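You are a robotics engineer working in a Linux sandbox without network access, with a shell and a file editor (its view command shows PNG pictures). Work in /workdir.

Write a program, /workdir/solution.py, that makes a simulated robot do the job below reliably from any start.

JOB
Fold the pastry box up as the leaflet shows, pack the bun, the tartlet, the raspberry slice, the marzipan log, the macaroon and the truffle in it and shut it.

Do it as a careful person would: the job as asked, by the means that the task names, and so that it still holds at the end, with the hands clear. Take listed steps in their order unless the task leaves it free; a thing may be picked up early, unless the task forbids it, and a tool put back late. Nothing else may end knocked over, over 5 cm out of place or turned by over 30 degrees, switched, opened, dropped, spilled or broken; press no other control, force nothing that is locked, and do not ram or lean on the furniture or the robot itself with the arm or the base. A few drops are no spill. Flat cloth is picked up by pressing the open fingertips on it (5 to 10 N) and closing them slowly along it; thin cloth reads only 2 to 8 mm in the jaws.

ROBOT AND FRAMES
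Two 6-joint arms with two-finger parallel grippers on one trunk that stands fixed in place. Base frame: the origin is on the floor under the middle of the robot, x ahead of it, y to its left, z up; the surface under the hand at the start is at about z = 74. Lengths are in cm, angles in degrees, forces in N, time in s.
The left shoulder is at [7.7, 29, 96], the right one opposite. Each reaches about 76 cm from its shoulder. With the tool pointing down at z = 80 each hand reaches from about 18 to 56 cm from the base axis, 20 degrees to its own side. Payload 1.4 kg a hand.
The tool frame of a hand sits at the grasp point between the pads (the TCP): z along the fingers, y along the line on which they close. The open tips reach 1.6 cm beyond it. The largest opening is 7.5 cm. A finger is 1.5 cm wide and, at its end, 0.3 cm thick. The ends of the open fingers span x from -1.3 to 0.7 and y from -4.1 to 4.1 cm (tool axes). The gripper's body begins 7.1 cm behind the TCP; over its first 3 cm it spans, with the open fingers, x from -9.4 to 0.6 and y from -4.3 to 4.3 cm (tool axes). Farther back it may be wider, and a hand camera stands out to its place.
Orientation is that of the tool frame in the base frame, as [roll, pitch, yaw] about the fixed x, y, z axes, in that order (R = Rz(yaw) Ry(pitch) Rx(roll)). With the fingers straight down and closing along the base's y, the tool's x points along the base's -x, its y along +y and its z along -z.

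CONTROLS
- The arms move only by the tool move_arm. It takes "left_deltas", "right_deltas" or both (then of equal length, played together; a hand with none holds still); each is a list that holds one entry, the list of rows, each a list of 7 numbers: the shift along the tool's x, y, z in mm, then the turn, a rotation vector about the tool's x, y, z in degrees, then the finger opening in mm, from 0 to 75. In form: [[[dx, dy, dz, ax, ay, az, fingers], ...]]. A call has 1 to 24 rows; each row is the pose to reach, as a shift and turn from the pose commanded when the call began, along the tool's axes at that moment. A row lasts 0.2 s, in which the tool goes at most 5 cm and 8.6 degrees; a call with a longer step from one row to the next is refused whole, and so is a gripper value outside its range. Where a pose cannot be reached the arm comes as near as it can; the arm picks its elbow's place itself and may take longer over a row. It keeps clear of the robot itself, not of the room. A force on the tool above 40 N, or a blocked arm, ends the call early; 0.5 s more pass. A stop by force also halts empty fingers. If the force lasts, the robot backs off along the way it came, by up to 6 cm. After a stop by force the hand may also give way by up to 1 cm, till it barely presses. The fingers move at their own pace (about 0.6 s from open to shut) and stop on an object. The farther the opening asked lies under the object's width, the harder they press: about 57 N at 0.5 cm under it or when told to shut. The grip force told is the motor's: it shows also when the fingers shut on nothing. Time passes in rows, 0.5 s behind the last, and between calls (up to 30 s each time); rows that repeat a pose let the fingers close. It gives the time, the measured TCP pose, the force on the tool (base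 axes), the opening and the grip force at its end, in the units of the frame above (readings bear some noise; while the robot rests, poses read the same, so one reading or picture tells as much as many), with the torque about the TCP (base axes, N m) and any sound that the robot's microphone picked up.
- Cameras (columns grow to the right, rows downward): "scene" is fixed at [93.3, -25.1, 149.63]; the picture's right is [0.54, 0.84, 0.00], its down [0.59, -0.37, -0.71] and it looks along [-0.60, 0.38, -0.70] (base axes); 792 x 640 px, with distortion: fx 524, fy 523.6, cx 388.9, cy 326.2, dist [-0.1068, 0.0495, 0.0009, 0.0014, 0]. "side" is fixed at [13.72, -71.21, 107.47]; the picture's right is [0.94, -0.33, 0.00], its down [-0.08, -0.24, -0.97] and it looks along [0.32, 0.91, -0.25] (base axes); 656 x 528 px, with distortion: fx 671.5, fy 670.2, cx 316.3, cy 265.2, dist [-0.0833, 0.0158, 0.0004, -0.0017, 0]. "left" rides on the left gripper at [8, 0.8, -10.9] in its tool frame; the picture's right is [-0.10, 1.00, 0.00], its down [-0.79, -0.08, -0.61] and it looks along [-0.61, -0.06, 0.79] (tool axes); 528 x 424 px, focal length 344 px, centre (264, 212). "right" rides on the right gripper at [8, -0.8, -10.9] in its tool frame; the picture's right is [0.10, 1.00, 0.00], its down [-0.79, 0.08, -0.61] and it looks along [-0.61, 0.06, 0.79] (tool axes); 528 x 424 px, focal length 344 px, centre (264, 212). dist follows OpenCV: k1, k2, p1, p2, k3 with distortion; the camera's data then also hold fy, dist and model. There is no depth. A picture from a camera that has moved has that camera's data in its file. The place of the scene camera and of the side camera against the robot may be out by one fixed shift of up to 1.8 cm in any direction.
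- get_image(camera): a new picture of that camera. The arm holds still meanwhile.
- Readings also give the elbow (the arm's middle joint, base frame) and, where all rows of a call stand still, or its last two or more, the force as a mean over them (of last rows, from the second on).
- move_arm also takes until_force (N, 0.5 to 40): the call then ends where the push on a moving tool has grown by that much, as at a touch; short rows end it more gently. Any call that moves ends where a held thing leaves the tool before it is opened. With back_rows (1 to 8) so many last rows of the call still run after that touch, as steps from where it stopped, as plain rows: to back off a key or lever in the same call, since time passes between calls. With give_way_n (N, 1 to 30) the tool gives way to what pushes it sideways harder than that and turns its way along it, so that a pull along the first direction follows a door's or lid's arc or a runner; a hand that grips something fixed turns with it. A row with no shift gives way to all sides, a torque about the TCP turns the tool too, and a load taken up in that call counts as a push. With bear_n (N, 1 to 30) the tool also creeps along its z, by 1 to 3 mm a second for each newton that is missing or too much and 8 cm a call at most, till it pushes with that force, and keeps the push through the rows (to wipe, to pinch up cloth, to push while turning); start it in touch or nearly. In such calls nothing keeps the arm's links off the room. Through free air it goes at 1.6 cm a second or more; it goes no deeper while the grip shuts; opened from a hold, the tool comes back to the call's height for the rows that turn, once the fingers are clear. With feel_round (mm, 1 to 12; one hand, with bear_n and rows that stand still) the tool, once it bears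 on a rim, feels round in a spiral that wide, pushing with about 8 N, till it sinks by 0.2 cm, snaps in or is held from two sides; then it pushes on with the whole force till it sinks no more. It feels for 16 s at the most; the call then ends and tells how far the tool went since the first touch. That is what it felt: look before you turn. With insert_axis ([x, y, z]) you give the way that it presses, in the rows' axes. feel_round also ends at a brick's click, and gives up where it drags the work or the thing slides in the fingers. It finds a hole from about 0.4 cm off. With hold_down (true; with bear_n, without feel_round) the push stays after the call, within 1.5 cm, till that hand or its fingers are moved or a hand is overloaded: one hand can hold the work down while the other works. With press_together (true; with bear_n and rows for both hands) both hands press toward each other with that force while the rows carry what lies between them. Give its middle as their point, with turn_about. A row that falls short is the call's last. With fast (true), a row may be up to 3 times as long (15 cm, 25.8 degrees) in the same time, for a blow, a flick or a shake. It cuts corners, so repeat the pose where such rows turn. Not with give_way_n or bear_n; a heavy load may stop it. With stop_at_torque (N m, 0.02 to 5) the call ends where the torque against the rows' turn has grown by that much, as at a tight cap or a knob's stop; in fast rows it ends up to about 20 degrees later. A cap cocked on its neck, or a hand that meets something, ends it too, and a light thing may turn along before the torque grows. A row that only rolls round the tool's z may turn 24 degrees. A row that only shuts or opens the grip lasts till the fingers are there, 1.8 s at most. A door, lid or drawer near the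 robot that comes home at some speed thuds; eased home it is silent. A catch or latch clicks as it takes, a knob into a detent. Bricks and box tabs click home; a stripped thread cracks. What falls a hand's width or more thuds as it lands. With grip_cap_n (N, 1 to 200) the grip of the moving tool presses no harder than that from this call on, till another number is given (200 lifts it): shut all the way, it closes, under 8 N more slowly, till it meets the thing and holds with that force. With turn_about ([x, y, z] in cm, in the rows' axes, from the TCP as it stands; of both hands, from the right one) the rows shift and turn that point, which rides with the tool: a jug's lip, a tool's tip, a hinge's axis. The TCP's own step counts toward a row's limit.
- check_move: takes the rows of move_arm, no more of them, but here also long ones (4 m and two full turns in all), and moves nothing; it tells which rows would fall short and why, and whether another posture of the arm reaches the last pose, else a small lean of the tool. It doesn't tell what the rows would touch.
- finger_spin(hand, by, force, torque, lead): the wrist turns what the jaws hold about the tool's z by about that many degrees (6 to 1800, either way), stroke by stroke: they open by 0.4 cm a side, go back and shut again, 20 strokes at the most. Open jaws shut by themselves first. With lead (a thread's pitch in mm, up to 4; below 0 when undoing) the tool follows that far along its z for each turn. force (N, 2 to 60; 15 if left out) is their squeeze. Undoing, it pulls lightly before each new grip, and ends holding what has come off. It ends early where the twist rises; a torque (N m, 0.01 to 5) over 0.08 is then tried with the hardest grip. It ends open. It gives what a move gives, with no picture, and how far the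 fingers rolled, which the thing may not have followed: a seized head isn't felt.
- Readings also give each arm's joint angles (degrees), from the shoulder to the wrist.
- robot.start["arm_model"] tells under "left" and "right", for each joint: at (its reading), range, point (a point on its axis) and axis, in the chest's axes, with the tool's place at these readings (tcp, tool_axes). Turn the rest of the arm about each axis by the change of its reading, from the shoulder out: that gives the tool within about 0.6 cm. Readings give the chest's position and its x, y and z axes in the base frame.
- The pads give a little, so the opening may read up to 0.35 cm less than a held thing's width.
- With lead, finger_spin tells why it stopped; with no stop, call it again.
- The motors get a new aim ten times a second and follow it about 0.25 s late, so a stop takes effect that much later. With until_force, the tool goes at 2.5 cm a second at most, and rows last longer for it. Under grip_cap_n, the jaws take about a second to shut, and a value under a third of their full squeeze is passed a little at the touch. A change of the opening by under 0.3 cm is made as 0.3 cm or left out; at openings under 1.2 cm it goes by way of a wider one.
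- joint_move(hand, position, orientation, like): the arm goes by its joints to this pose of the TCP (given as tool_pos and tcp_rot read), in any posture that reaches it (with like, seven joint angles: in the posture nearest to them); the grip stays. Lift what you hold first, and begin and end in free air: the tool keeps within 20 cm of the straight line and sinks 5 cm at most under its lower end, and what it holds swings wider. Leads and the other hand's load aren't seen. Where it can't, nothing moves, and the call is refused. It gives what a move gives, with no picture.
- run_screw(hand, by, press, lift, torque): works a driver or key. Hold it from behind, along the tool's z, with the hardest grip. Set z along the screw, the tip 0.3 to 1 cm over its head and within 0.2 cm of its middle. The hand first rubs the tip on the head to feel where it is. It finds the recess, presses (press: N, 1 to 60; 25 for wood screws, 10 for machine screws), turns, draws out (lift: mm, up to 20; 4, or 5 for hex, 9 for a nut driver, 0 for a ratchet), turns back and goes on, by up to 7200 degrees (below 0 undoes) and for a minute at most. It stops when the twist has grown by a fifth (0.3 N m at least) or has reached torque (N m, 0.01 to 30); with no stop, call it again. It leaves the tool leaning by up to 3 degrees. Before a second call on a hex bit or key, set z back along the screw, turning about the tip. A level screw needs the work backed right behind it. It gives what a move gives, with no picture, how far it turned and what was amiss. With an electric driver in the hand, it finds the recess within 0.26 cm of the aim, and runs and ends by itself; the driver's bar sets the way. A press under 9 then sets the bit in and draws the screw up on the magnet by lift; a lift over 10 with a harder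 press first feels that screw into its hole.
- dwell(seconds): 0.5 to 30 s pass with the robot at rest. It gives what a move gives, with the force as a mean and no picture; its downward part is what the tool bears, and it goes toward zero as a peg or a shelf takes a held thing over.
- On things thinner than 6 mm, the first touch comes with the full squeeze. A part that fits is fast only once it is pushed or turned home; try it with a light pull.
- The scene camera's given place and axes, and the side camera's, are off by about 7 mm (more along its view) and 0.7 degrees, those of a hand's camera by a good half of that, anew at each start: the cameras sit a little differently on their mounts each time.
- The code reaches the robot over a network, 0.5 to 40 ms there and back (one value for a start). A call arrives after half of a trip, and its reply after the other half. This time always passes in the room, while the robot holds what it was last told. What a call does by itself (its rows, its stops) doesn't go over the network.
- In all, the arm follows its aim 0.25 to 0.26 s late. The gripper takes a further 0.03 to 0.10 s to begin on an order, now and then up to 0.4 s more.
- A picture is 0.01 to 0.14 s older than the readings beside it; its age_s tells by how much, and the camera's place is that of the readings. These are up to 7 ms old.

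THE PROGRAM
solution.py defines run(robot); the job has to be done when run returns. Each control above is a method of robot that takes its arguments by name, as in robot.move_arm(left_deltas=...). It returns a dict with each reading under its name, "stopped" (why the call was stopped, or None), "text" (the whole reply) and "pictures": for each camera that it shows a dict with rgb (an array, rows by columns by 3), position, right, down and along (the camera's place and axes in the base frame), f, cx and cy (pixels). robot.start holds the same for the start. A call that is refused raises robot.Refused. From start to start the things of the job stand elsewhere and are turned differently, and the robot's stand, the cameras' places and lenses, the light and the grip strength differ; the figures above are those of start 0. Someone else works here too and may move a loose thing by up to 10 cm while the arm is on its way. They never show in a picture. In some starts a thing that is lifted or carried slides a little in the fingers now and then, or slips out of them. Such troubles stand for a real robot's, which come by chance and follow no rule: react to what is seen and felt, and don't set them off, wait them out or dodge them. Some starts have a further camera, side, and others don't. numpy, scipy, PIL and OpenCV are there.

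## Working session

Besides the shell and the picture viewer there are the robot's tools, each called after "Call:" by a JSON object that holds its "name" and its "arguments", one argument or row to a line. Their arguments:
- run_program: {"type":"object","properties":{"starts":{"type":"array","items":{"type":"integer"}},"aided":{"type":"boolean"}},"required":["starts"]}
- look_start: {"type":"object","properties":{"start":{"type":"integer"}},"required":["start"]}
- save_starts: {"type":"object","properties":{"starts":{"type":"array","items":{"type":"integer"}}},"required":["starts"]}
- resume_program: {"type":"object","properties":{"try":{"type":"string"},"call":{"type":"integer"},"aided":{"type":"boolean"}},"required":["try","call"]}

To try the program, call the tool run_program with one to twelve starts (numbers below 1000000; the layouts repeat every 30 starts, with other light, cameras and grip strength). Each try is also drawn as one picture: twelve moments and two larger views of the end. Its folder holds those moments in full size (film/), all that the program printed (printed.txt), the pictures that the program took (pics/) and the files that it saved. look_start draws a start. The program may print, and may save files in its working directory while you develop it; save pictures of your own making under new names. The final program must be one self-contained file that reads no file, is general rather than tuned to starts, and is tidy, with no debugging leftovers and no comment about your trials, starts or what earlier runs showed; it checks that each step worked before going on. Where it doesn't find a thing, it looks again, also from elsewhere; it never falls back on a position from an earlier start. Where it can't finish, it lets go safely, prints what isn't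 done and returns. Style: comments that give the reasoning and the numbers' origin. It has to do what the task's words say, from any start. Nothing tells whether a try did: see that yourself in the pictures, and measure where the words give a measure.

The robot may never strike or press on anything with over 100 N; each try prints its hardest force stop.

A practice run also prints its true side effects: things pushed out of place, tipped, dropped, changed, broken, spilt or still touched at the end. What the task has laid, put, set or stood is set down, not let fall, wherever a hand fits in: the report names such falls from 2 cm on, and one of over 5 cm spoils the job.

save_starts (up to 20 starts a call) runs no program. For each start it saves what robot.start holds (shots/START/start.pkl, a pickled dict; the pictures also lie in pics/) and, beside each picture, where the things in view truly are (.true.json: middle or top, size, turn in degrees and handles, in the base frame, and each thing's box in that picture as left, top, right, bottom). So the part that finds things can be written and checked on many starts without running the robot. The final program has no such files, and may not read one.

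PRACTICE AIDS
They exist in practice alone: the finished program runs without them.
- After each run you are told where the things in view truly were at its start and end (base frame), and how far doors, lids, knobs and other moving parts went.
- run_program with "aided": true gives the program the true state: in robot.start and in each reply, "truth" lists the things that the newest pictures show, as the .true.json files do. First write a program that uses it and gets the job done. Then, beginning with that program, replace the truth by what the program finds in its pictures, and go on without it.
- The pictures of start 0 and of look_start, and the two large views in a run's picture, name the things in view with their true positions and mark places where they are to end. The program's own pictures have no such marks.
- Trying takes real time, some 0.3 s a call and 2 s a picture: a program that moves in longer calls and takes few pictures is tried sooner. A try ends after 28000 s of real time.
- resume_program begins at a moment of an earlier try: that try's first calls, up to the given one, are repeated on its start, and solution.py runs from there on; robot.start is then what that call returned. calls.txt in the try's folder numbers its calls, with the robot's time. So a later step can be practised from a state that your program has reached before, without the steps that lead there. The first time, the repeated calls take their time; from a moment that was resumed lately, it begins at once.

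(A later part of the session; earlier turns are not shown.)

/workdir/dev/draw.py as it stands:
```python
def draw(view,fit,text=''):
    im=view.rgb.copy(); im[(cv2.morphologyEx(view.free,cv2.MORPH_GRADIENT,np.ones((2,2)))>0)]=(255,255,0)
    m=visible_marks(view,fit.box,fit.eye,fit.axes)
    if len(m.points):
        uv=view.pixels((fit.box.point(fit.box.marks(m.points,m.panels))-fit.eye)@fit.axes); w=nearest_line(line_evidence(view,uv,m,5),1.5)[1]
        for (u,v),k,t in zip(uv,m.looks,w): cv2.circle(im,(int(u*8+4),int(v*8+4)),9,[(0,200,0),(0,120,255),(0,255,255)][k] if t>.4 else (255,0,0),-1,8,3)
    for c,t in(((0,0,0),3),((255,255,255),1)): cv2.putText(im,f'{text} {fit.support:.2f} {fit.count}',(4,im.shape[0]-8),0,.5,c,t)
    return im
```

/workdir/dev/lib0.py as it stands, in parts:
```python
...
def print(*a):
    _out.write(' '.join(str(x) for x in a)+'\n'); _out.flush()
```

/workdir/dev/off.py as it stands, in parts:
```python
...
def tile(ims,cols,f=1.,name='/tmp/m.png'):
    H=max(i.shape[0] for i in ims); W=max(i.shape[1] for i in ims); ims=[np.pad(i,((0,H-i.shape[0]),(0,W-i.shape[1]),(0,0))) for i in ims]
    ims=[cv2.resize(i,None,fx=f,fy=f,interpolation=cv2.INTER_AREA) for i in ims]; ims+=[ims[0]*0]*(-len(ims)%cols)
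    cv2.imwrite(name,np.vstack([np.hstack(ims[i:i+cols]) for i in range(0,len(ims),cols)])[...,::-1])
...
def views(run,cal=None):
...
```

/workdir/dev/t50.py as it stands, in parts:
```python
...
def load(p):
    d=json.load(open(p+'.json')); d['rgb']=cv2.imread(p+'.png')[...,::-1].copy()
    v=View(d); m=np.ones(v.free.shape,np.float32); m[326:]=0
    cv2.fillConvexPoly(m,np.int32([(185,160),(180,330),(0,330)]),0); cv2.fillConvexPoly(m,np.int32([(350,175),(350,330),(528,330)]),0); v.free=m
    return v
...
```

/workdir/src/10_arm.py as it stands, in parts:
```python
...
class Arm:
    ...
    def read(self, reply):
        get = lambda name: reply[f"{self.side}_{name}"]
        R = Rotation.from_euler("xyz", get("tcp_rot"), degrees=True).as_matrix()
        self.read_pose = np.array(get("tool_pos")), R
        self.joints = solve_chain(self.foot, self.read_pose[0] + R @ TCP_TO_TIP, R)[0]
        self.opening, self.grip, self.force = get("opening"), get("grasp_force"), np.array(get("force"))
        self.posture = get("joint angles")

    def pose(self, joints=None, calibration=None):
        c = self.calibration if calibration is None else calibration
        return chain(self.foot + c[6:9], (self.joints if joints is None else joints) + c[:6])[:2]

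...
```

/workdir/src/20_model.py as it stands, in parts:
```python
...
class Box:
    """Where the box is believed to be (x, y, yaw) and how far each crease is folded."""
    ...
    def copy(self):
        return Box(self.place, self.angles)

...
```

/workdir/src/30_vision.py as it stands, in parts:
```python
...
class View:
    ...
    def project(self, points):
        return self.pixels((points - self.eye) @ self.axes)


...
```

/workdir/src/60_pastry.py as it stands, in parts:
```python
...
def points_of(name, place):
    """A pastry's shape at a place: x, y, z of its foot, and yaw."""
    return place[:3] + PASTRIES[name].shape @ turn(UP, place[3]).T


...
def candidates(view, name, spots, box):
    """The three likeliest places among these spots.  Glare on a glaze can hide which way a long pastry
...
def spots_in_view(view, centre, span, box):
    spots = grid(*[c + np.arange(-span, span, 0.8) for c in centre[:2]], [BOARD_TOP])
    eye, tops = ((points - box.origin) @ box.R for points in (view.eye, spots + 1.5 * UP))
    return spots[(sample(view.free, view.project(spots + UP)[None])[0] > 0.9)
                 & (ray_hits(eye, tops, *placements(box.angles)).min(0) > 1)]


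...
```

```bash
cd /workdir && grep -n "NOTE" runs/096_start2014/out.txt | tail -30 | cut -c1-220; cat src/60_pastry.py; ls runs/096_start2014; ls runs/096_start2014/pics | wc -l; tail -5 runs/096_start2014/calls.txt
```

```text
357:   NOTE 367 heard: click, click
# ------------------------------------------------------------------------------------ the pastries

def circle(radius, z, step=20):
    return np.array([(radius * cos(a), radius * sin(a), z) for a in range(0, 360, step)])


# A pastry has points that span its shape, patches of points with the colours that they may show, and
# points round it, all from the middle of its foot with x along it.  A colour is log brightness (less
# the board's), log(red / green) and log(green / blue).
Pastry = namedtuple("Pastry", "width slot shape patches ring")


def round_pastry(slot, profile, colours, *patches):
    radius, top = np.max(profile, 0)
    skin = np.r_[circle(0.55 * radius, top - 0.15, 45), circle(0.82 * radius, 1.5, 30)]
    return Pastry(2 * radius, slot, np.concatenate([circle(*ring) for ring in profile]), [(skin, colours), *patches],
                  circle(radius + 0.5, 0, 24))


def long_pastry(slot, section, colours, ends):
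    """5.4 cm long, with the given cross section."""
    half, top = section.max(0)[:2]
    across, upper = np.array([-0.7, -0.25, 0.25, 0.7]) * half, np.unique(section[section[:, 1] > 0.4 * top], axis=0)
    rows = lambda *xs: np.array([(x, y, np.interp(y, *upper.T[:2])) for x in xs for y in across])
    ring = np.r_[grid((-2.2, -1.1, 0, 1.1, 2.2), (-half - 0.55, half + 0.55), [0]), grid((-3.3, 3.3), (-1, 0, 1), [0])]
    return Pastry(2 * half, slot, np.array([(x, y, z) for x in (-2.7, 2.7) for y, z, _ in section]),
                  [(rows(-1.3, -0.45, 0.45, 1.3), colours), (rows(-2.4, -2, 2, 2.4), ends)], ring)


# Second colours are those in shade or in glare.
CRUST, ICING, CUSTARD = [(.42, .28, .58), (0, .3, .7)], [(.8, .05, .08)], [(.55, .15, 1.2), (.75, .1, .65)]
PINK, GREEN, ALMOND = [(.85, .3, -.07), (.9, .17, -.03)], [(.58, -.15, .49)], [(.62, .15, .33)]
CHOCOLATE, GLAZE = [(-.25, .29, .28)], [(-.35, .31, .32), (.25, .07, .1)]
# The slots leave a finger's room between the pastries, and keep them clear of the lid's wings and flap.
PASTRIES = {
    "bun": round_pastry((-4.3, 3), [(2.2, 0), (2.5, .5), (2.4, 1.2), (1.7, 1.8), (.9, 2)], CRUST,
                        (circle(0.35, 2, 60), ICING)),
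    "tartlet": round_pastry((-4.3, -3.1), [(2.1, 0), (2.5, 1.6)], CUSTARD),
    "raspberry slice": long_pastry((0.9, -3), grid((-1.6, 1.6), (0, 1.8), [0]), PINK, PINK),
    "marzipan log": long_pastry((0.6, 3.4), (circle(1, 0, 30) + Y) * [1.3, 1.1, 0], GREEN, GLAZE),
    "macaroon": round_pastry((5.2, 2), [(1.9, 0), (1.9, .9), (1.4, 1.7), (.5, 2.2)], ALMOND),
    "truffle": round_pastry((5.4, -3.3), [(1.1, 0), (1.65, .7), (1.55, 1.4), (.7, 2.1)], CHOCOLATE),
}
LONG = "raspberry slice", "marzipan log"
BOARD_TOP = TABLE + 0.8
# What a pastry may lie on: the board, the table and the box's floor.
GROUNDS = np.array([(0, .17, .33), (.72, .08, .14), (-.1, .21, .43)])
LEVELS = np.array([BOARD_TOP, TABLE, TABLE + 2 * HALF_CARD])
SHADE = np.array([-0.5, 0, 0.05])
SURE = 0.19                      # pastries mostly score 0.3 to 0.7, and other things under 0.17


def points_of(name, place):
    """A pastry's shape at a place: x, y, z of its foot, and yaw."""
    return place[:3] + PASTRIES[name].shape @ turn(UP, place[3]).T


def like(seen, colours):
    """How well each row of pixels matches one of the colours, 0 to 1."""
    colours = np.float32(colours)[:, None, None]
    spread = [0.3, 0.055, 0.08] + abs(colours) * [0, 0.05, 0.22]
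    return np.exp(-0.5 * (((seen - colours) / spread) ** 2).sum(-1).min(0)).mean(1)


def ring_round(view, name, places):
    """Pixels just outside the pastry's outline: by its foot on the camera's side, and by its top beyond."""
    ring, sight = PASTRIES[name].ring @ rotations(UP, -places[:, 3]), (places[:, None, :3] - view.eye) * [1, 1, 0]
    beyond = (ring * sight).sum(2, keepdims=True) / np.linalg.norm(sight, axis=2, keepdims=True)
    return view.project(places[:, None, :3] + ring + np.clip(0.9 + beyond / 2, 0, 1.8) * UP)


def ground_of(rings):
    """The darker part of each ring, but for the darkest: at the board's edge that is still the board."""
    count = rings.shape[1]
    return np.take_along_axis(rings, rings[..., :1].argsort(1)[:, count // 4:count // 2 + 1], 1).mean(1)


def likeness(view, name, places, box):
    """For each ground and place, 0 to 1: how much more the top than what lies round it is coloured like
    that pastry.  What lies round it also tells the light, and something of the camera's cast."""
    points, colours = zip(*PASTRIES[name].patches)
    pixels = [ring_round(view, name, places)]
    pixels += [view.project(places[:, None, :3] + p @ rotations(UP, -places[:, 3])) for p in points]
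    clear = sample(view.free, np.concatenate(pixels, 1)).mean(1) ** 2
    ring, *skins = (sample(view.colours, uv) for uv in pixels)
    boxed, round_it, scores = box.holds(places[:, :3]), ground_of(ring), []
    for ground, odds in zip(GROUNDS, (~boxed, 0.7 * ~boxed, boxed)):          # the board is likelier than the table
        cast = ((round_it - ground) * [1, 0.4, 0.4])[:, None]
        gains = [like(skin - cast, colour) - (colour is not ICING) * like(ring - cast, colour[:1])
                 for skin, colour in zip(skins, colours)]
        fitting = np.exp(-0.5 * (((round_it - ground)[:, 1:] / [0.12, 0.25]) ** 2).sum(1))
        scores.append(odds * clear * fitting * np.minimum(0.6 * gains[0] + 0.4 * gains[-1], 2 * gains[0]))
    return np.array(scores)


def outline_evidence(view, name, place, uv, normals, reach):
    """How much each pixel within reach along each normal looks like a pastry's edge: a sharp change of
    colour with ground outside it, be that in the light, in the pastry's shade, or the table beyond."""
    ring = ring_round(view, name, place[None])
    ground = np.median(sample(view.colours, ring)[0][np.argsort(-sample(view.free, ring)[0], kind="stable")[:11]], 0)
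    lines = uv[:, None] + np.arange(-reach - 2, reach + 3)[None, :, None] * normals[:, None]
    colours, free = sample(view.colours, lines), sample(view.free, lines)
    inside, outside = colours[:, :-4], colours[:, 4:]
    apart = lambda a, b: (((a - b) / [0.2, 0.05, 0.12]) ** 2).sum(-1)
    off = lambda a: np.min([apart(a, ground + other) for other in (0, SHADE / 2, SHADE, GROUNDS[1] - GROUNDS[0])], 0)
    strength = np.float32(apart(inside, outside) * (off(inside) > off(outside)) / (1 + (off(outside) / 4) ** 2))
    peak = cv2.dilate(strength, np.ones((1, 7), np.uint8))
    return strength ** 2 / ((1 + peak) * (peak + 1e-6)) * (free[:, 4:] > 0.9), free[:, reach + 2] > 0.9


def fit_pastry(view, name, start):
    """Draws the pastry's outline onto the picture.  Gives its place, and the share of the outline that shows."""
    place, spread = start.copy(), np.array([0.7, 0.7, 0.5, 10])
    scale = view.picture["f"] / np.linalg.norm(place[:3] - view.eye)
    for blur in np.array([0.4, 0.3, 0.25, 0.2, 0.15, 0.12]) * scale:
        hull = cv2.convexHull(np.float32(view.project(points_of(name, place))), returnPoints=False)[:, 0]

        def outline(at):
            corners = view.project(points_of(name, at)[hull])
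            sides = np.roll(corners, -1, 0) - corners
            points = corners[:, None] + sides[:, None] * np.arange(0.1, 1, 0.2)[:, None]
            return points.reshape(-1, 2), sides.repeat(5, 0) / 5

        uv, sides = outline(place)
        lengths = np.linalg.norm(sides, axis=1) + 1e-9
        normals = np.c_[sides[:, 1], -sides[:, 0]] / lengths[:, None]
        evidence, free = outline_evidence(view, name, place, uv, normals, int(3 * blur))
        offsets, trust = nearest_line(evidence, blur)
        J = np.array([((outline(place + 0.01 * e)[0] - uv) * normals).sum(1) for e in np.eye(4)]).T / 0.01
        weights = trust * lengths / scale / (2 * blur ** 2)
        place += np.linalg.solve(np.diag(spread ** -2.0) + J.T @ (J * weights[:, None]),
                                 (start - place) / spread ** 2 + J.T @ (weights * offsets)) * [1, 1, 1, name in LONG]
    return place, lengths @ (trust > 0.55) / max(lengths @ free, 0.7 * lengths.sum())


def at_level(view, place, level):
    """One picture tells the line of sight well and the range poorly, so the range is taken from the level."""
    ray = place[:3] + UP - view.eye
    return np.r_[place[:3] + ray * (level - place[2]) / ray[2], place[3]]


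def refine(view, name, spot, yaws, box):
    """The place by this spot, with one of these yaws, that looks most like the pastry, and how sure that is."""
    near = np.r_[spot[:3], 0] + grid(*[np.linspace(-1, 1, 9)] * 2, [0], yaws)
    odds = likeness(view, name, near, box)
    ground, best = np.unravel_index(odds.argmax(), odds.shape)
    place, shown = fit_pastry(view, name, at_level(view, near[best], LEVELS[ground]))
    return odds.max() * shown, name, at_level(view, place, LEVELS[ground])


def candidates(view, name, spots, box):
    """The three likeliest places among these spots.  Glare on a glaze can hide which way a long pastry
    lies, so its outline is tried in every direction."""
    long, found = name in LONG, []
    places = np.concatenate([np.c_[spots, np.full(len(spots), yaw)] for yaw in ((0, 60, 120) if long else [0])])
    scores = likeness(view, name, places, box).max(0) if len(places) else [0]
    while len(found) < 3 and max(scores) > 0.1:
        spot, sectors = places[scores.argmax()], np.arange(0, 180, 6).reshape(6, -1) if long else [[0]]
        found.append(max((refine(view, name, spot, yaws, box) for yaws in sectors), key=lambda option: option[0]))
        scores[np.linalg.norm((places - spot)[:, :2], axis=1) < 3.5] = 0
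    return found


def spots_in_view(view, centre, span, box):
    spots = grid(*[c + np.arange(-span, span, 0.8) for c in centre[:2]], [BOARD_TOP])
    eye, tops = ((points - box.origin) @ box.R for points in (view.eye, spots + 1.5 * UP))
    return spots[(sample(view.free, view.project(spots + UP)[None])[0] > 0.9)
                 & (ray_hits(eye, tops, *placements(box.angles)).min(0) > 1)]


def find_pastries(view, centre, span, box, least=SURE):
    """The places of the pastries that show within span of the centre.  The surest choose first, so that
    none is taken for another."""
    spots, found = spots_in_view(view, centre, span, box), {}
    options = [option for name in PASTRIES for option in candidates(view, name, spots, box)]
    for sure, name, place in sorted(options, key=lambda option: -option[0]):
        apart = all(np.linalg.norm((place - other)[:2]) > 3.5 for other in found.values())
        if sure > least and name not in found and apart:
            found[name] = place
    return found


calls.txt
film
film.png
log.pkl
marks.pkl
out.txt
pics
printed.txt
solution.py
324
767 1907.7 s move_arm
768 1909.0 s move_arm
769 1914.1 s move_arm
770 1916.6 s move_arm
771 1919.8 s move_arm
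```

```bash
cd /workdir && cat > dev/tr.py <<'EOF'
import pickle,sys,numpy as np
run,name=sys.argv[1],sys.argv[2]
L=pickle.load(open(f'/workdir/runs/{run}/log.pkl','rb'))
last=None
for n,nm,kw,reply,state,truth in L:
    if truth:
        for k,v in truth.items():
            if name in k:
                s=str(v)[:200]
                if s!=last: print(n,nm,k,s); last=s
EOF
python dev/tr.py 096_start2014 bun | tail -30; grep -n "NOTE\|^[0-9]* *[a-z]* *bun" runs/096_start2014/printed.txt | tail -30 | cut -c1-200; tail -30 runs/096_start2014/printed.txt | cut -c1-250
```

```text
1 move_arm bun {'name': 'bun', 'centre': [55.9, 1.2, 75.8], 'size': [5.0, 5.0, 2.0], 'yaw': -86.0, 'tilt': 0, 'foot_top_z': [74.8, 76.8]}
708 move_arm bun {'name': 'bun', 'centre': [57.4, 2.4, 75.8], 'size': [5.0, 5.0, 2.0], 'yaw': -86.0, 'tilt': 1, 'foot_top_z': [74.7, 76.8]}
709 move_arm bun {'name': 'bun', 'centre': [57.4, 2.4, 75.8], 'size': [5.0, 5.0, 2.0], 'yaw': -86.0, 'tilt': 0, 'foot_top_z': [74.8, 76.8]}
719 move_arm bun {'name': 'bun', 'centre': [58.8, 3.4, 75.8], 'size': [5.0, 5.0, 2.0], 'yaw': -83.0, 'tilt': 1, 'foot_top_z': [74.7, 76.8]}
720 move_arm bun {'name': 'bun', 'centre': [58.8, 3.4, 75.8], 'size': [5.0, 5.0, 2.0], 'yaw': -83.0, 'tilt': 0, 'foot_top_z': [74.8, 76.8]}
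730 move_arm bun {'name': 'bun', 'centre': [60.3, 4.5, 75.8], 'size': [5.0, 5.0, 2.0], 'yaw': -70.0, 'tilt': 0, 'foot_top_z': [74.8, 76.8]}
741 move_arm bun {'name': 'bun', 'centre': [62.1, 5.3, 75.5], 'size': [5.0, 5.0, 2.0], 'yaw': -67.0, 'tilt': 14, 'foot_top_z': [73.8, 77.2]}
742 move_arm bun {'name': 'bun', 'centre': [62.1, 5.3, 75.5], 'size': [5.0, 5.0, 2.0], 'yaw': -67.0, 'tilt': 13, 'foot_top_z': [73.8, 77.2]}
758 move_arm bun {'name': 'bun', 'centre': [63.1, 5.5, 75.0], 'size': [5.0, 5.0, 2.0], 'yaw': -66.0, 'tilt': 0, 'foot_top_z': [74.0, 76.0]}
769 move_arm bun {'name': 'bun', 'centre': [63.9, 6.6, 75.0], 'size': [5.0, 5.0, 2.0], 'yaw': -61.0, 'tilt': 0, 'foot_top_z': [74.0, 76.0]}
```

View /workdir/runs/096_start2014/film.png

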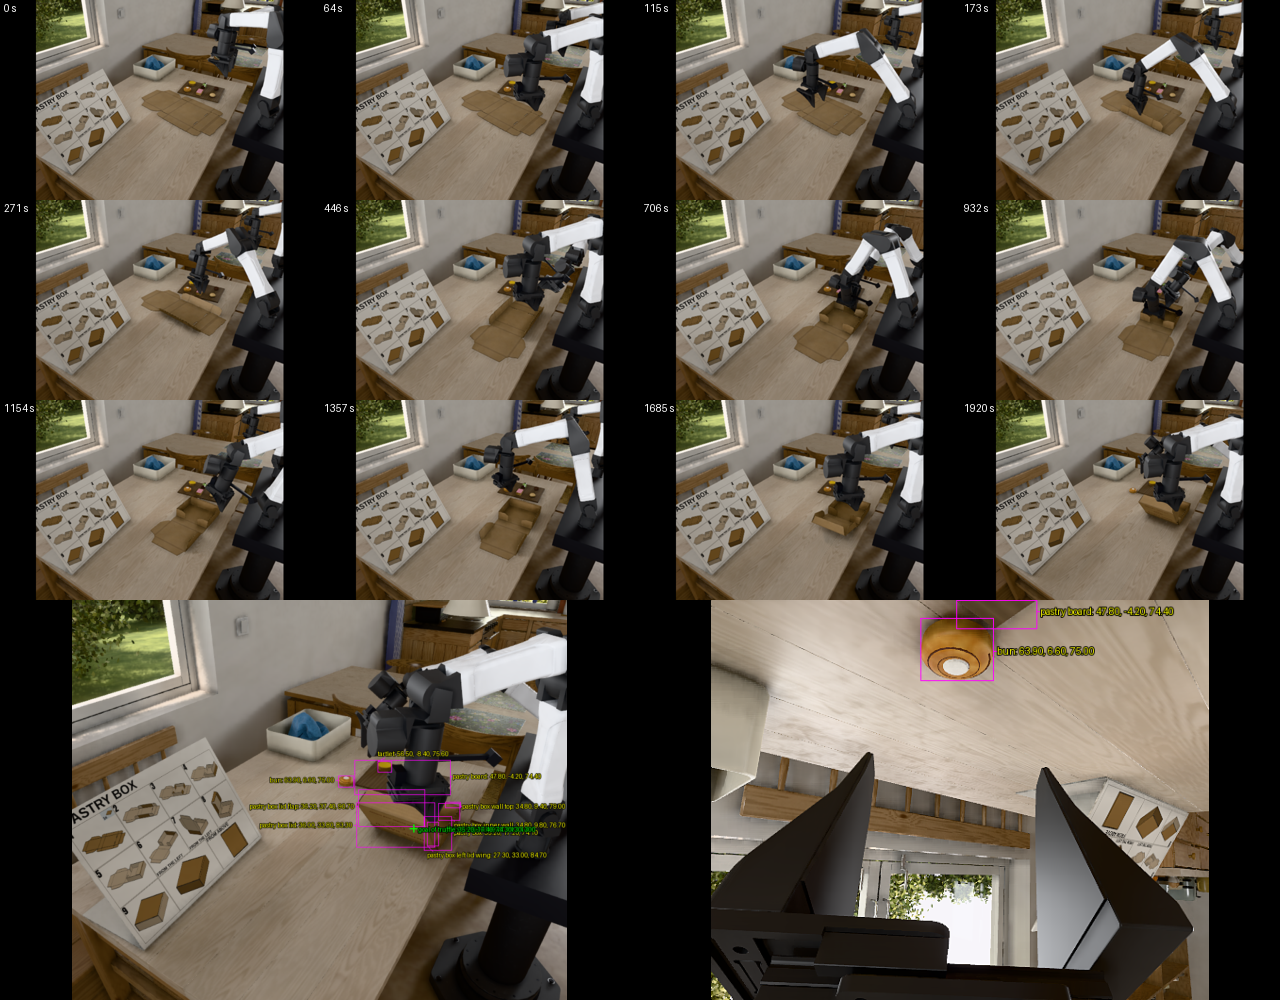

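```bash
cd /workdir && cat dev/off.py; echo ------; cat dev/p2.py; echo -----; ls dev; cat dev/build.py; ls runs/096_start2014/pics | sed -n '/^7[0-2]/p' | grep png
```

```text
# offline: real modules + helpers
import sys,glob,json,pickle,time,os
exec(''.join(open(f).read() for f in sorted(glob.glob('/workdir/src/*.py'))))
np.set_printoptions(precision=2, suppress=True, linewidth=170)
if os.path.exists('/tmp/m.png'): os.remove('/tmp/m.png')
def start(s): return pickle.load(open(f'/workdir/shots/{s}/start.pkl','rb'))
def truths(s):
    T={}
    for f in glob.glob(f'/workdir/shots/{s}/pics/*.true.json'):
        for t in json.load(open(f))['things']: T[t['name']]=t
    return T
def tile(ims,cols,f=1.,name='/tmp/m.png'):
    H=max(i.shape[0] for i in ims); W=max(i.shape[1] for i in ims); ims=[np.pad(i,((0,H-i.shape[0]),(0,W-i.shape[1]),(0,0))) for i in ims]
    ims=[cv2.resize(i,None,fx=f,fy=f,interpolation=cv2.INTER_AREA) for i in ims]; ims+=[ims[0]*0]*(-len(ims)%cols)
    cv2.imwrite(name,np.vstack([np.hstack(ims[i:i+cols]) for i in range(0,len(ims),cols)])[...,::-1])
exec(open('/workdir/dev/draw.py').read())
def load(run): return pickle.load(open(glob.glob(f'/workdir/runs/{run}*')[0]+'/log.pkl','rb'))
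def tbox(T):
    t=T['pastry box']; b=Box((*t['centre'][:2],t['yaw']))
    for n in NAMES[1:]: b.angles[n]=T.get('pastry box '+n,{}).get('now',0.)
    return b
def views(run,cal=None):
    "yield n,camera,view,true box,arm"
    log=load(run); s=int(glob.glob(f'/workdir/runs/{run}*')[0].split('start')[-1])%30; st=start(s); A={h:Arm(h,st) for h in('left','right')}
    for n,name,k,rep,state,T in log:
        if name=='get_image':
            c=k['camera']; arm=A.get(c)
            if arm: arm.calibration=(state['cal'] if cal is None else log[cal][4]['cal'])[c=='right']
            if n==log[0][0]: continue
            yield n,c,View(rep['pictures'][c],arm,[a for a in A.values() if a is not arm]),(tbox(T) if 'pastry box' in T else None),arm
        elif 'left_tool_pos' in rep:
            for a in A.values(): a.read(rep)
------
import glob,re,sys,numpy as np
rows=[]
for f in sorted(glob.glob('/workdir/runs/08[12]*/out.txt')+glob.glob('/workdir/runs/08[7-9]*/out.txt')+glob.glob('/workdir/runs/09*/out.txt')):
    if f.split('/')[-2][:3]<sys.argv[1]: continue
    L=open(f).read().split('\n')
    for i,l in enumerate(L):
        m=re.match(r'>> (\d+) pinch_up (\S+) (\S+) (\S+)',l)
        if not m: continue
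        blk=[]
        for x in L[i+1:]:
            if x.startswith('>>') and 'look' in x: res=x; break
            blk.append(x)
        st=[re.match(r'(\d+) l (\S+),(\S+),(\S+) z(\S+),(\S+) o(\S+) g(\S+) f(\S+),(\S+),(\S+)',x) for x in blk]; stop=[k for k,x in enumerate(blk) if '40 N' in x]
        k0=next((k for k,s in enumerate(st) if s and float(s[4])<.4),None)
        if k0 is None: continue
        S=[s for s in st[k0:] if s][:4]
        a=re.search(r'(lS|rS|lW|rW|LF)=(\S+)/(\S+)',res)
        rows.append((f.split('/')[-2][-2:],m[2],int(m[4]),[(float(s[4]),int(s[11])) for s in S],(stop[0]-k0) if stop else None,a and a[3]))
for r in rows:
    if r[4] is not None or (r[5] and int(r[5])-r[2]<8): print(*r)
ok=[r for r in rows if r[4] is None and r[2]<3]
print(len(rows),len(ok)); 
for name,grp in (('good',[r for r in ok if int(r[5])>=14]),('weak',[r for r in ok if int(r[5])<14]),('stop',[r for r in rows if r[4] is not None and r[2]<3])):
    print(name,len(grp),np.percentile([r[3][0][1] for r in grp],[10,50,90]),np.percentile([r[3][1][1] for r in grp],[10,50,90]),np.percentile([r[3][1][0] for r in grp],[10,50,90]))
-----
build.py
build2.py
cal1.py
cal2.py
cal3.py
cals.py
cmds.py
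draw.py
dv.py
e1.py
e10.py
e11.py
e2.py
e3.py
e4.py
e5.py
e6.py
e7.py
e8.py
e9.py
ed.py
feas.py
feas2.py
fitk.py
fr.py
kin0.py
l.sh
lag.py
latch.py
lib0.py
lib1.py
lib2.py
lk.py
locks.py
looks.py
mont.py
off.py
old_30_vision.py
old_50_fold.py
old_60_pastry.py
old_xlib.py
p2.py
pdata.py
pics.py
pinches.py
pload.py
rect0.py
rect1.py
rect2.py
s.sh
stops.py
sum.py
t1.py
t10.py
t11.py
t12.py
t13.py
t14.py
t15.py
t16.py
t17.py
t18.py
t19.py
t2.py
t20.py
t21.py
t22.py
t23.py
t24.py
t25.py
t26.py
t27.py
t28.py
t29.py
t3.py
t30.py
t31.py
t32.py
t33.py
t34.py
t35.py
t36.py
t37.py
t38.py
t39.py
t4.py
t40.py
t41.py
t5.py
t50.py
t51.py
t6.py
t7.py
t8.py
t9.py
top.py
top2.py
tr.py
vis0.py
wrap.py
wrapl.py
x1.py
x10.py
x11.py
x12.py
x13.py
x14.py
x2.py
x3.py
x4.py
x5.py
x6.py
x7.py
x8.py
x9.py
x_shut057.py
x_tuck046.py
xlib.py
import sys,glob,pickle,base64
src=''.join(open(f).read() for f in sorted(glob.glob('/workdir/src/*.py')))
res=None
if len(sys.argv)>2:
    d=glob.glob(f'/workdir/runs/{sys.argv[2]}*')[0]; M=pickle.load(open(d+'/marks.pkl','rb'))
    if sys.argv[3].isdigit():
        n=int(sys.argv[3]); D=pickle.loads(max([m for m in M.values() if m[0]<=n],key=lambda m:m[0])[1]); log=pickle.load(open(d+'/log.pkl','rb'))
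        st=[e for e in log if e[0]==n+1][0][4]; D['T']=[e for e in log if e[0]==n][0][5]; D['box']=(st['place'],st['angles']); D['arms']=st.get('arms') or [dict(calibration=c,sure=False) for c in st['cal']]; b=pickle.dumps(D)
    else: n,b=M[sys.argv[3]]
    res=(n,base64.b64encode(b).decode()); print('resume',d.split('/')[-1],n)
code=src+open('/workdir/dev/wrap.py').read()+open('/workdir/dev/xlib.py').read()+f'\nRESUME={res!r}\n'+open(f'/workdir/dev/{sys.argv[1]}.py').read()
compile(code,'s','exec'); open('/workdir/solution.py','w').write(code)
702_left.png
705_right.png
710_left.png
720_left.png
723_left.png
727_right.png
```

```bash
cd /workdir && cat > dev/t52.py <<'EOF'
exec(open('/workdir/dev/off.py').read())
run=sys.argv[1]; a,b=int(sys.argv[2]),int(sys.argv[3]); name=sys.argv[4]
log=load(run); TT={e[0]:e[5] for e in log}
ims=[]
for n,c,v,tb,arm in views(run):
    if a<=n<=b and c=='right':
        t=TT[n].get(name); true=np.r_[t['centre'][:2],t['foot_top_z'][0],t['yaw']]
        box=Box([e for e in log if e[0]==n][0][4]['place'],[e for e in log if e[0]==n][0][4]['angles'])
        opts=candidates(v,name,spots_in_view(v,true,3.5,box),box)
        if not opts: print(n,'none'); continue
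        sure,_,f=max(opts,key=lambda o:o[0])
        print(n,'eye',v.eye,'tip',arm.pose()[0],'sure %.2f'%sure,'err',(f-true)[:3],'cal',arm.calibration[:9])
        im=v.picture['rgb'].copy()
        for p,col in ((true,(0,255,0)),(f,(255,0,0))):
            h=cv2.convexHull(np.float32(v.project(points_of(name,p)))); cv2.polylines(im,[np.int32(h)],True,col,1)
        ims.append(im)
tile(ims[:6],3,0.9)
EOF
python dev/t52.py 096_start2014 690 740 bun
```

```text
693 none
695 none
697 none
699 eye [ 47.11 -17.79 107.57] tip [ 44.46 -14.26  93.44] sure 0.23 err [-1.72 -2.35  0.  ] cal [-0.06  0.52 -0.03  1.47 -3.85  7.28 -1.38 -0.11 -0.57]
701 eye [ 35.54 -11.86  99.44] tip [44.52 -5.89 89.31] sure 0.45 err [-1.47 -2.39  0.  ] cal [-0.06  0.52 -0.03  1.47 -3.85  7.28 -1.38 -0.11 -0.57]
704 eye [ 44.63 -10.11  85.87] tip [54.59 -0.91 79.95] sure 0.61 err [-1.46 -2.42  0.  ] cal [-0.06  0.52 -0.03  1.47 -3.85  7.28 -1.38 -0.11 -0.57]
712 eye [ 35.75 -11.81  99.36] tip [44.67 -5.84 89.18] sure 0.56 err [-1.76 -2.17  0.  ] cal [-0.06  0.52 -0.03  1.47 -3.85  7.28 -1.38 -0.11 -0.57]
715 eye [45.76 -8.97 85.75] tip [55.69  0.2  79.73] sure 0.42 err [-1.45 -2.54  0.  ] cal [-0.06  0.52 -0.03  1.47 -3.85  7.28 -1.38 -0.11 -0.57]
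723 eye [ 40.34 -14.84 100.16] tip [47.59 -6.63 90.21] sure 0.58 err [-1.52 -2.6   0.  ] cal [-0.06  0.52 -0.03  1.47 -3.85  7.28 -1.38 -0.11 -0.57]
726 eye [47.5  -8.25 85.7 ] tip [57.45  0.95 79.74] sure 0.54 err [-1.47 -2.49  0.  ] cal [-0.06  0.52 -0.03  1.47 -3.85  7.28 -1.38 -0.11 -0.57]
734 eye [38.48 -9.85 99.77] tip [47.53 -3.84 89.72] sure 0.58 err [-1.81 -2.34  0.  ] cal [-0.06  0.52 -0.03  1.47 -3.85  7.28 -1.38 -0.11 -0.57]
737 eye [46.92 -5.1  84.92] tip [58.65  2.41 79.93] sure 0.34 err [-1.55 -2.57  0.  ] cal [-0.06  0.52 -0.03  1.47 -3.85  7.28 -1.38 -0.11 -0.57]
```

View /tmp/m.png

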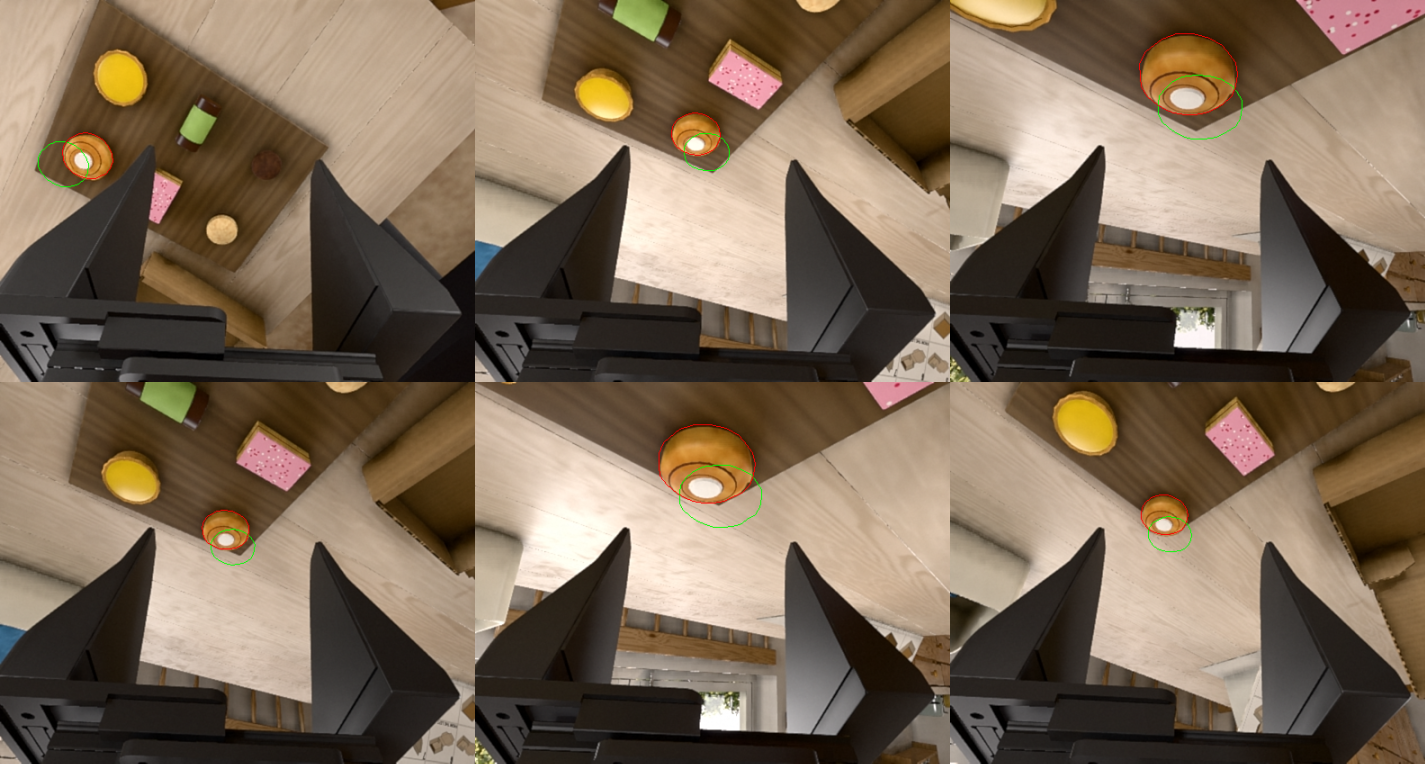

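```bash
cd /workdir && cat src/40_calibrate.py; sed -n 1,110p src/30_vision.py; cat dev/wrap.py | head -80
```

```text
# ------------------------------------------------------------------------------------- calibration

# The joints read up to 5 degrees off, which puts the fingertips 2 cm out.  The flat blank is a good
# target: each picture of it tells where the camera truly was, and a few postures tell the offsets.
REPEAT = np.repeat([0.07, 0.2], 3)      # cm and degrees that the joints' play leaves unexplained


def solve_calibration(arm, sights, place, doubt):
    """The calibration and the blank's place (known within `doubt`) that best explain the sights,
    each of which is a view and its fit.  Also gives each sight's misfit in standard deviations."""
    spread = np.r_[CALIBRATION_SPREAD, doubt]
    weights = [np.linalg.cholesky(np.linalg.inv(np.linalg.inv(fit.information + 1e-3 * np.eye(6))
                                                + np.diag(REPEAT ** 2))).T for _, fit in sights]

    def misfits(x):
        box, rows = Box(place + x[15:]), []
        for (view, fit), weight in zip(sights, weights):
            eye, axes = arm.camera(view.joints, x[:15])
            R = fit.box.R @ box.R.T
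            eye, axes = fit.box.origin + R @ (eye - box.origin), R @ axes
            shift = eye - fit.eye + 16 * (axes - fit.axes)[:, 2]
            rows.append(weight @ np.r_[shift, turn_vector(axes @ fit.axes.T)])
        return np.array(rows)

    x, trust = np.r_[arm.calibration, 0, 0, 0], np.ones(len(sights))
    for round_ in range(6):
        r = misfits(x)
        if round_ > 1:                                    # a picture that was misread loses its say
            trust = 1 / (1 + (r ** 2).mean(1) / 6)
        J = np.array([((misfits(x + 0.01 * e) - r) * trust[:, None]).ravel() / 0.01 for e in np.eye(18)]).T
        x -= np.linalg.solve(J.T @ J + np.diag(spread ** -2.0), J.T @ (r * trust[:, None]).ravel() + x / spread ** 2)
    return x[:15], place + x[15:], np.sqrt((misfits(x) ** 2).mean(1))


def sight_of_box(view, box):
    """Where the camera stood over the box.  Before the calibration the box may show up to 5 cm from
    where it is expected, which is more than a fit feels its way over."""
    options = dict(play=(1.2, 3), roam=0.01, blurs=FAR_BLURS)
    fit = fit_box([view], box, **options)
    return fit if fit.support > 0.75 else max(fit, find_box([view], box, 5.6, 8.4, 0.7, **options), key=merit)


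def calibrate_from(arm, views, box, doubt):
    """Each round reads the pictures anew from where the last one put the camera, so one that is read right
    leads to the others.  Gives the box as they show it, or None if they don't agree."""
    seen, misfits = box.copy(), np.zeros(0)
    for _ in range(4):
        sights = [(view, sight_of_box(view, seen)) for view in views]
        sights = [(view, fit) for view, fit in sights if fit.support > 0.7 and fit.count > 60]
        if not sights:
            break
        arm.calibration, seen.place, misfits = solve_calibration(arm, sights, box.place, doubt)
        for view in views:
            view.eye, view.axes = arm.camera(view.joints)
    if (misfits < 2.5).sum() >= max(6, len(misfits) - 1):
        return seen
    arm.calibration = np.zeros(15)


def sighting(arm, target, azimuth, lean, distance, tilt=0):
    """The pose whose camera looks that way at the target, and has it in the clear upper part of its
    picture (26 degrees off the fingers)."""
    R = turn(UP, azimuth) @ turn(X, tilt) @ turn(Y, -lean) @ DOWN
    return Step(target - R @ (distance * np.array([-sin(26), 0, cos(26)]) + arm.camera_place), R, 0)


def in_picture(points):
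    """Whether points, given in a hand camera's axes, show in its picture, clear of the hand and its shut fingers."""
    u, v = (points[:, :2] / points[:, 2:]).T
    return (abs(u) < 0.72) & (v > -0.57) & (v < 0.3) & (abs(u) > 0.55 * v + 0.14)


def calibration_steps(arm, box, count=9):
    """Poses that look at the box and are as unlike in their joint angles as may be, in a short round."""
    steps = [sighting(arm, box.point(-3 * Y), *choice)
             for choice in grid(np.arange(0, 360, 15), (-24, -12, 0, 12), (27, 32), (-28, -14, 0, 14, 28))]
    steps = [step for step in steps
             if arm.margin(step.tip, step.R) > 6 and hand_points(arm, step)[:, 2].min() > TABLE + 9.5]
    if len(steps) < count:
        return []
    q = np.array([arm.joints_for(step.tip, step.R)[0] for step in steps]) * [1, 1, 1, 1, 1.5, 0.5]
    chosen = [np.linalg.norm(q - q.mean(0), axis=1).argmin()]
    while len(chosen) < count:
        chosen.append(np.linalg.norm(q[:, None] - q[chosen], axis=2).min(1).argmax())
    return [steps[k] for k in sorted(chosen, key=lambda k: q[k, 5])]


# ---------------------------------------------------------------------------------- seeing the box

OUTLINE, FAINT, BUSY = range(3)      # how a mark shows: card against table, a crease, card on card
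BLURS = 7, 5, 3.5, 2.5, 2, 1.5, 1.5  # how far, in pixels, a mark feels for its line in each round of a fit
FAR_BLURS = (20, 20, 14, 14, 10, 10) + BLURS
Marks = namedtuple("Marks", "points panels normals looks scale")
# A fit holds the first camera with what is known of its pose, the standard errors of the place and
# the loose creases, the marks found and sought on each panel, and the share found of all sought.
Fit = namedtuple("Fit", "box eye axes information doubt found support count")


def sample(image, pixels):
    pixels = pixels.astype(np.float32)
    return cv2.remap(image, pixels[..., 0], pixels[..., 1], cv2.INTER_LINEAR, borderValue=0)


class View:
    """A picture with its camera, and the maps that things are found by."""

    def __init__(self, picture, arm=None, others=(), mount=None):
        """`arm` carries the camera, `others` may be in its way, and `mount` is a fixed camera's true pose."""
        self.picture, self.rgb = picture, picture["rgb"]
        if arm:
            (self.eye, self.axes), self.joints, self.tip = arm.camera(), arm.joints, arm.pose()[0]
        else:
            # The given axes are rounded, so the nearest true turn stands in for them.
            u, _, vt = np.linalg.svd(np.array([picture[k] for k in ("right", "down", "along")], float).T)
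            self.eye, self.axes = mount or (np.array(picture["position"], float), u @ vt)
        self.free = self.clear_of_arms(arm, others)
        image = self.rgb.astype(np.float32) + 4
        smooth = cv2.GaussianBlur(image, (0, 0), 0.9)
        # The cameras deepen dark colours, each by its own amount; adding some grey evens that out.
        red, green, blue = np.moveaxis(np.log(smooth + 26), -1, 0)
        self.colours = np.dstack([(red + green + blue) / 3, red - green, green - blue])
        # log(red / blue) ignores light and shade; card stands about 0.27 above the table in it.
        self.tan = np.log(smooth[..., 0] / smooth[..., 2])
        self.light = np.log(cv2.GaussianBlur(image.mean(2), (0, 0), 0.6))
        # The flutes in a cut edge show as dark dashes, which make the picture busy there.
        slopes = cv2.Sobel(self.light, -1, 1, 0) ** 2 + cv2.Sobel(self.light, -1, 0, 1) ** 2
        self.busy = np.sqrt(cv2.GaussianBlur(slopes, (0, 0), 1.3)) / 8

    def clear_of_arms(self, rider, others):
        """1 where no part of the robot is in the way.  A hand's body fills the last quarter of its own picture."""
        mask = np.zeros(self.rgb.shape[:2], np.uint8)
        parts = [part for arm in others for part in arm.parts()]
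        parts.append(grid((0, PLATFORM[0]), (-42, 42), (88, PLATFORM[1])))
        if rider:
            mask[int(0.77 * len(mask)):] = 1
            parts += rider.parts()[:2]
        for part in parts:
            part = part[(part - self.eye) @ self.axes[:, 2] > 2]
            if len(part) > 2:
                cv2.fillConvexPoly(mask, cv2.convexHull(np.int32(self.project(part))), 1)
        return 1 - cv2.dilate(mask, np.ones((17, 17), np.uint8)).astype(np.float32)

    def pixels(self, Q):
        """Pixels of points given in the camera's own axes."""
        depth, p = np.maximum(Q[..., 2], 1e-3), self.picture
        x, y = Q[..., 0] / depth, Q[..., 1] / depth
        if "dist" in p:
            k1, k2, p1, p2, k3 = p["dist"]
            r2 = np.minimum(x * x + y * y, 1.3)           # the polynomial holds only within the picture
            gain = 1 + r2 * (k1 + r2 * (k2 + r2 * k3))
            x, y = x * gain + 2 * p1 * x * y + p2 * (r2 + 2 * x * x), y * gain + p1 * (r2 + 2 * y * y) + 2 * p2 * x * y
        return np.stack([p["f"] * x + p["cx"] - 0.5, p.get("fy", p["f"]) * y + p["cy"] - 0.5], -1)

    def project(self, points):
        return self.pixels((points - self.eye) @ self.axes)


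def flat_marks(box):
    return np.array([abs(box.angles[name]) < 12 for name in NAMES])[MARK_PANEL]


def outline_of(box, eye):
    """The marks, the way off each across the line of sight, and whether the mark is part of the outline:
    an edge or a folded crease, beside which a ray meets no panel (all in the box's frame)."""
    turns, shifts = placements(box.angles)
    P, along = box.marks(), np.einsum("nij,nj->ni", turns[MARK_PANEL], MARK_ALONG)
    beside, outward = np.cross(along, P - eye), np.cross(along, turns[MARK_PANEL, :, 2])
    beside *= (np.sign((beside * outward).sum(1)) / np.linalg.norm(beside, axis=1))[:, None]
    open_beside = np.isinf(ray_hits(eye, P + 0.6 * beside, turns, shifts).min(0))
    return P, beside, open_beside & ((MARK_KIND == CUT) | ~flat_marks(box))


def visible_marks(view, box, eye, axes, left_out=()):
    """The box's marks that this camera sees, and what each should look like from there."""
    eye, axes = (eye - box.origin) @ box.R, box.R.T @ axes
    turns, shifts = placements(box.angles)
    P, _, alone = outline_of(box, eye)
    along, normal = np.einsum("nij,nj->ni", turns[MARK_PANEL], MARK_ALONG), turns[MARK_PANEL, :, 2]
    project = lambda points: view.pixels((points - eye) @ axes)
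    uv, distance = project(P), np.linalg.norm(P - eye, axis=1)
    scale = view.picture["f"] / distance                                   # pixels to the cm
    run = project(P + 0.1 * along) - uv
    length = np.linalg.norm(run, axis=1) + 1e-9
    normals = np.c_[run[:, 1], -run[:, 0]] / length[:, None]
    across = ((project(P + 0.1 * np.cross(along, normal)) - uv) * normals).sum(1)
    normals *= np.where(across < 0, -1, 1)[:, None]
    facing = np.sign(((eye - P) * normal).sum(1))

    hits = ray_hits(eye, P + normal * (facing * HALF_CARD)[:, None], turns, shifts)
    hits[MARK_PANEL, np.arange(len(P))] = np.inf
    seen = (hits.min(0) > 1 - 0.45 / distance) & (length > 0.03 * scale) & (sample(view.free, uv[None])[0] > 0.9)
    flat_crease = (MARK_KIND == CREASE) & flat_marks(box) & (facing > 0) & (abs(across) > 0.04 * scale)
    seen &= alone | np.isin(MARK_KIND, (CUT, SLOT)) | flat_crease
    seen &= ~np.isin(MARK_PANEL, left_out)

    looks = np.where(alone, OUTLINE, np.where(MARK_KIND == CREASE, FAINT, BUSY))
    outer_face = np.sign(((project(P + 0.1 * normal) - uv) * normals).sum(1))

# ================= dev only =================
import zlib, pickle, base64, time, traceback
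np.set_printoptions(precision=2, suppress=True, linewidth=200)
_out=open('out.txt','w')
def say(*a):
    _out.write(' '.join(str(x) for x in a)+'\n'); _out.flush()
SHORT={'front wall':'F','wall top':'T','inner wall':'I','back wall':'B','lid':'L','lid flap':'LF','right side':'rS','left side':'lS','right front ear':'rFE','left front ear':'lFE','right back ear':'rBE','left back ear':'lBE','right lid wing':'rW','left lid wing':'lW'}
class Logged:
    def __init__(s,robot,n0=0):
        s.r=robot; s.start=robot.start; s.Refused=robot.Refused; s.n=n0; s.log=[]; s.T={}; s.shown={}; s.job=None; s.marks={}; s.offset=np.zeros(3); s.verbose=True; s.sides=['left']; s.see(robot.start)
    def see(s,rep):
        t=rep.get('truth') or []
        for x in (t if isinstance(t,list) else t['things']): s.T[x['name']]=x
    def __getattr__(s,name):
        def call(**k):
            rep=getattr(s.r,name)(**k); s.n+=1; s.see(rep); j=s.job
            st=None if j is None or getattr(j,'box',None) is None else dict(place=j.box.place.copy(),angles=dict(j.box.angles),cal=[j.left.calibration.copy(),j.right.calibration.copy()],arms=[{k:getattr(a,k) for k in('calibration','aim','aim_opening','sure')} for a in(j.left,j.right)])
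            s.log.append((s.n,name,k,dict(rep),st,dict(s.T)))
            if name=='move_arm': s.sides=[h for h in('left','right') if h+'_deltas' in k]
            if name not in('get_image','check_move'):
                odd=[l for l in rep['text'].split('\n') if l and not l.startswith(('t:','left_','right_','chest','left joints allow','right joints allow','stops so far'))]
                if odd: say('   NOTE',s.n,' | '.join(odd)[:170])
                if s.verbose and j is not None and getattr(j,'box',None) is not None:
                    pass
                    for h in getattr(s,'sides',['left']):
                        arm=getattr(j,h); arm.read(rep); s.line(arm,rep)
            return rep
        return call
    def box(s):
        t=s.T['pastry box']; b=Box(np.r_[t['centre'][:2],t['yaw']]+s.offset)
        for n in NAMES[1:]: b.angles[n]=s.T.get('pastry box '+n,{}).get('now',0.)
        return b
    def line(s,arm,rep):
        b=s.box() if 'pastry box' in s.T else s.job.box; tip,R=arm.pose(); p=(tip-b.origin)@b.R; ch=[]
        if 'pastry box' in s.T:
            for n in NAMES[1:]:
                if abs(b.angles[n]-s.shown.get(n,0))>.7: ch.append(f'{SHORT[n]}={b.angles[n]:.{int(n in("wall top","inner wall") and b.angles[n]>65)}f}'); s.shown[n]=b.angles[n]
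            t=s.T['pastry box']; pl=np.r_[b.place,t['tilt']]
            if np.abs(pl-s.shown.get('pl',0)).max()>.25: ch.append('@%.1f,%.1f,%.1f t%.0f'%tuple(pl)); s.shown['pl']=pl
        z=b.R.T@R[:,2]; f=b.R.T@np.array(rep.get(arm.side+'_mean force',arm.force))
        say(f"{s.n} {arm.side[0]} {p[0]:.1f},{p[1]:.1f},{p[2]:.2f} z{np.degrees(np.arcsin(z[0])):.0f},{np.degrees(np.arcsin(z[1])):.0f} o{arm.opening:.2f} g{arm.grip:.0f} f{f[0]:.0f},{f[1]:.0f},{f[2]:.0f}",*ch)
    def mark(s,name):
        j=s.job; say('== MARK',name,s.n)
        s.marks[name]=(s.n,pickle.dumps(dict(T=s.T,offset=s.offset,arms=[{k:getattr(a,k) for k in('calibration','aim','aim_opening','sure')} for a in(j.left,j.right)],box=(j.box.place,j.box.angles),extra=dict(mount=j.mount,ground=zlib.compress(pickle.dumps(j.ground.__dict__)),pastries=getattr(j,'pastries',None) and {k:tuple(v) for k,v in j.pastries.items()}))))
def run(robot):
    r=Logged(robot,RESUME[0] if RESUME else 0); job=(Job if 'Job' in globals() else Body)(r); r.job=job
    if RESUME:
        d=pickle.loads(base64.b64decode(RESUME[1])); r.T={**d['T'],**r.T}; r.offset=d.get('offset',np.zeros(3))
        for a,x in zip((job.left,job.right),d['arms']): a.__dict__.update(x)
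        job.box=Box(*d['box']); job.mount=d['extra']['mount']; job.ground=Ground.__new__(Ground); job.ground.__dict__.update(pickle.loads(zlib.decompress(d['extra']['ground'])))
        r.marks['resumed']=(RESUME[0],base64.b64decode(RESUME[1]))
    try: main(job)
    except GiveUp as e: say('!! GiveUp',e)
    except Exception: say('!!'+traceback.format_exc()[-900:])
    finally: say('END',r.n,r.log[-1][3].get('t') if r.log else 0); pickle.dump(r.log,open('log.pkl','wb')); pickle.dump(r.marks,open('marks.pkl','wb'))
```

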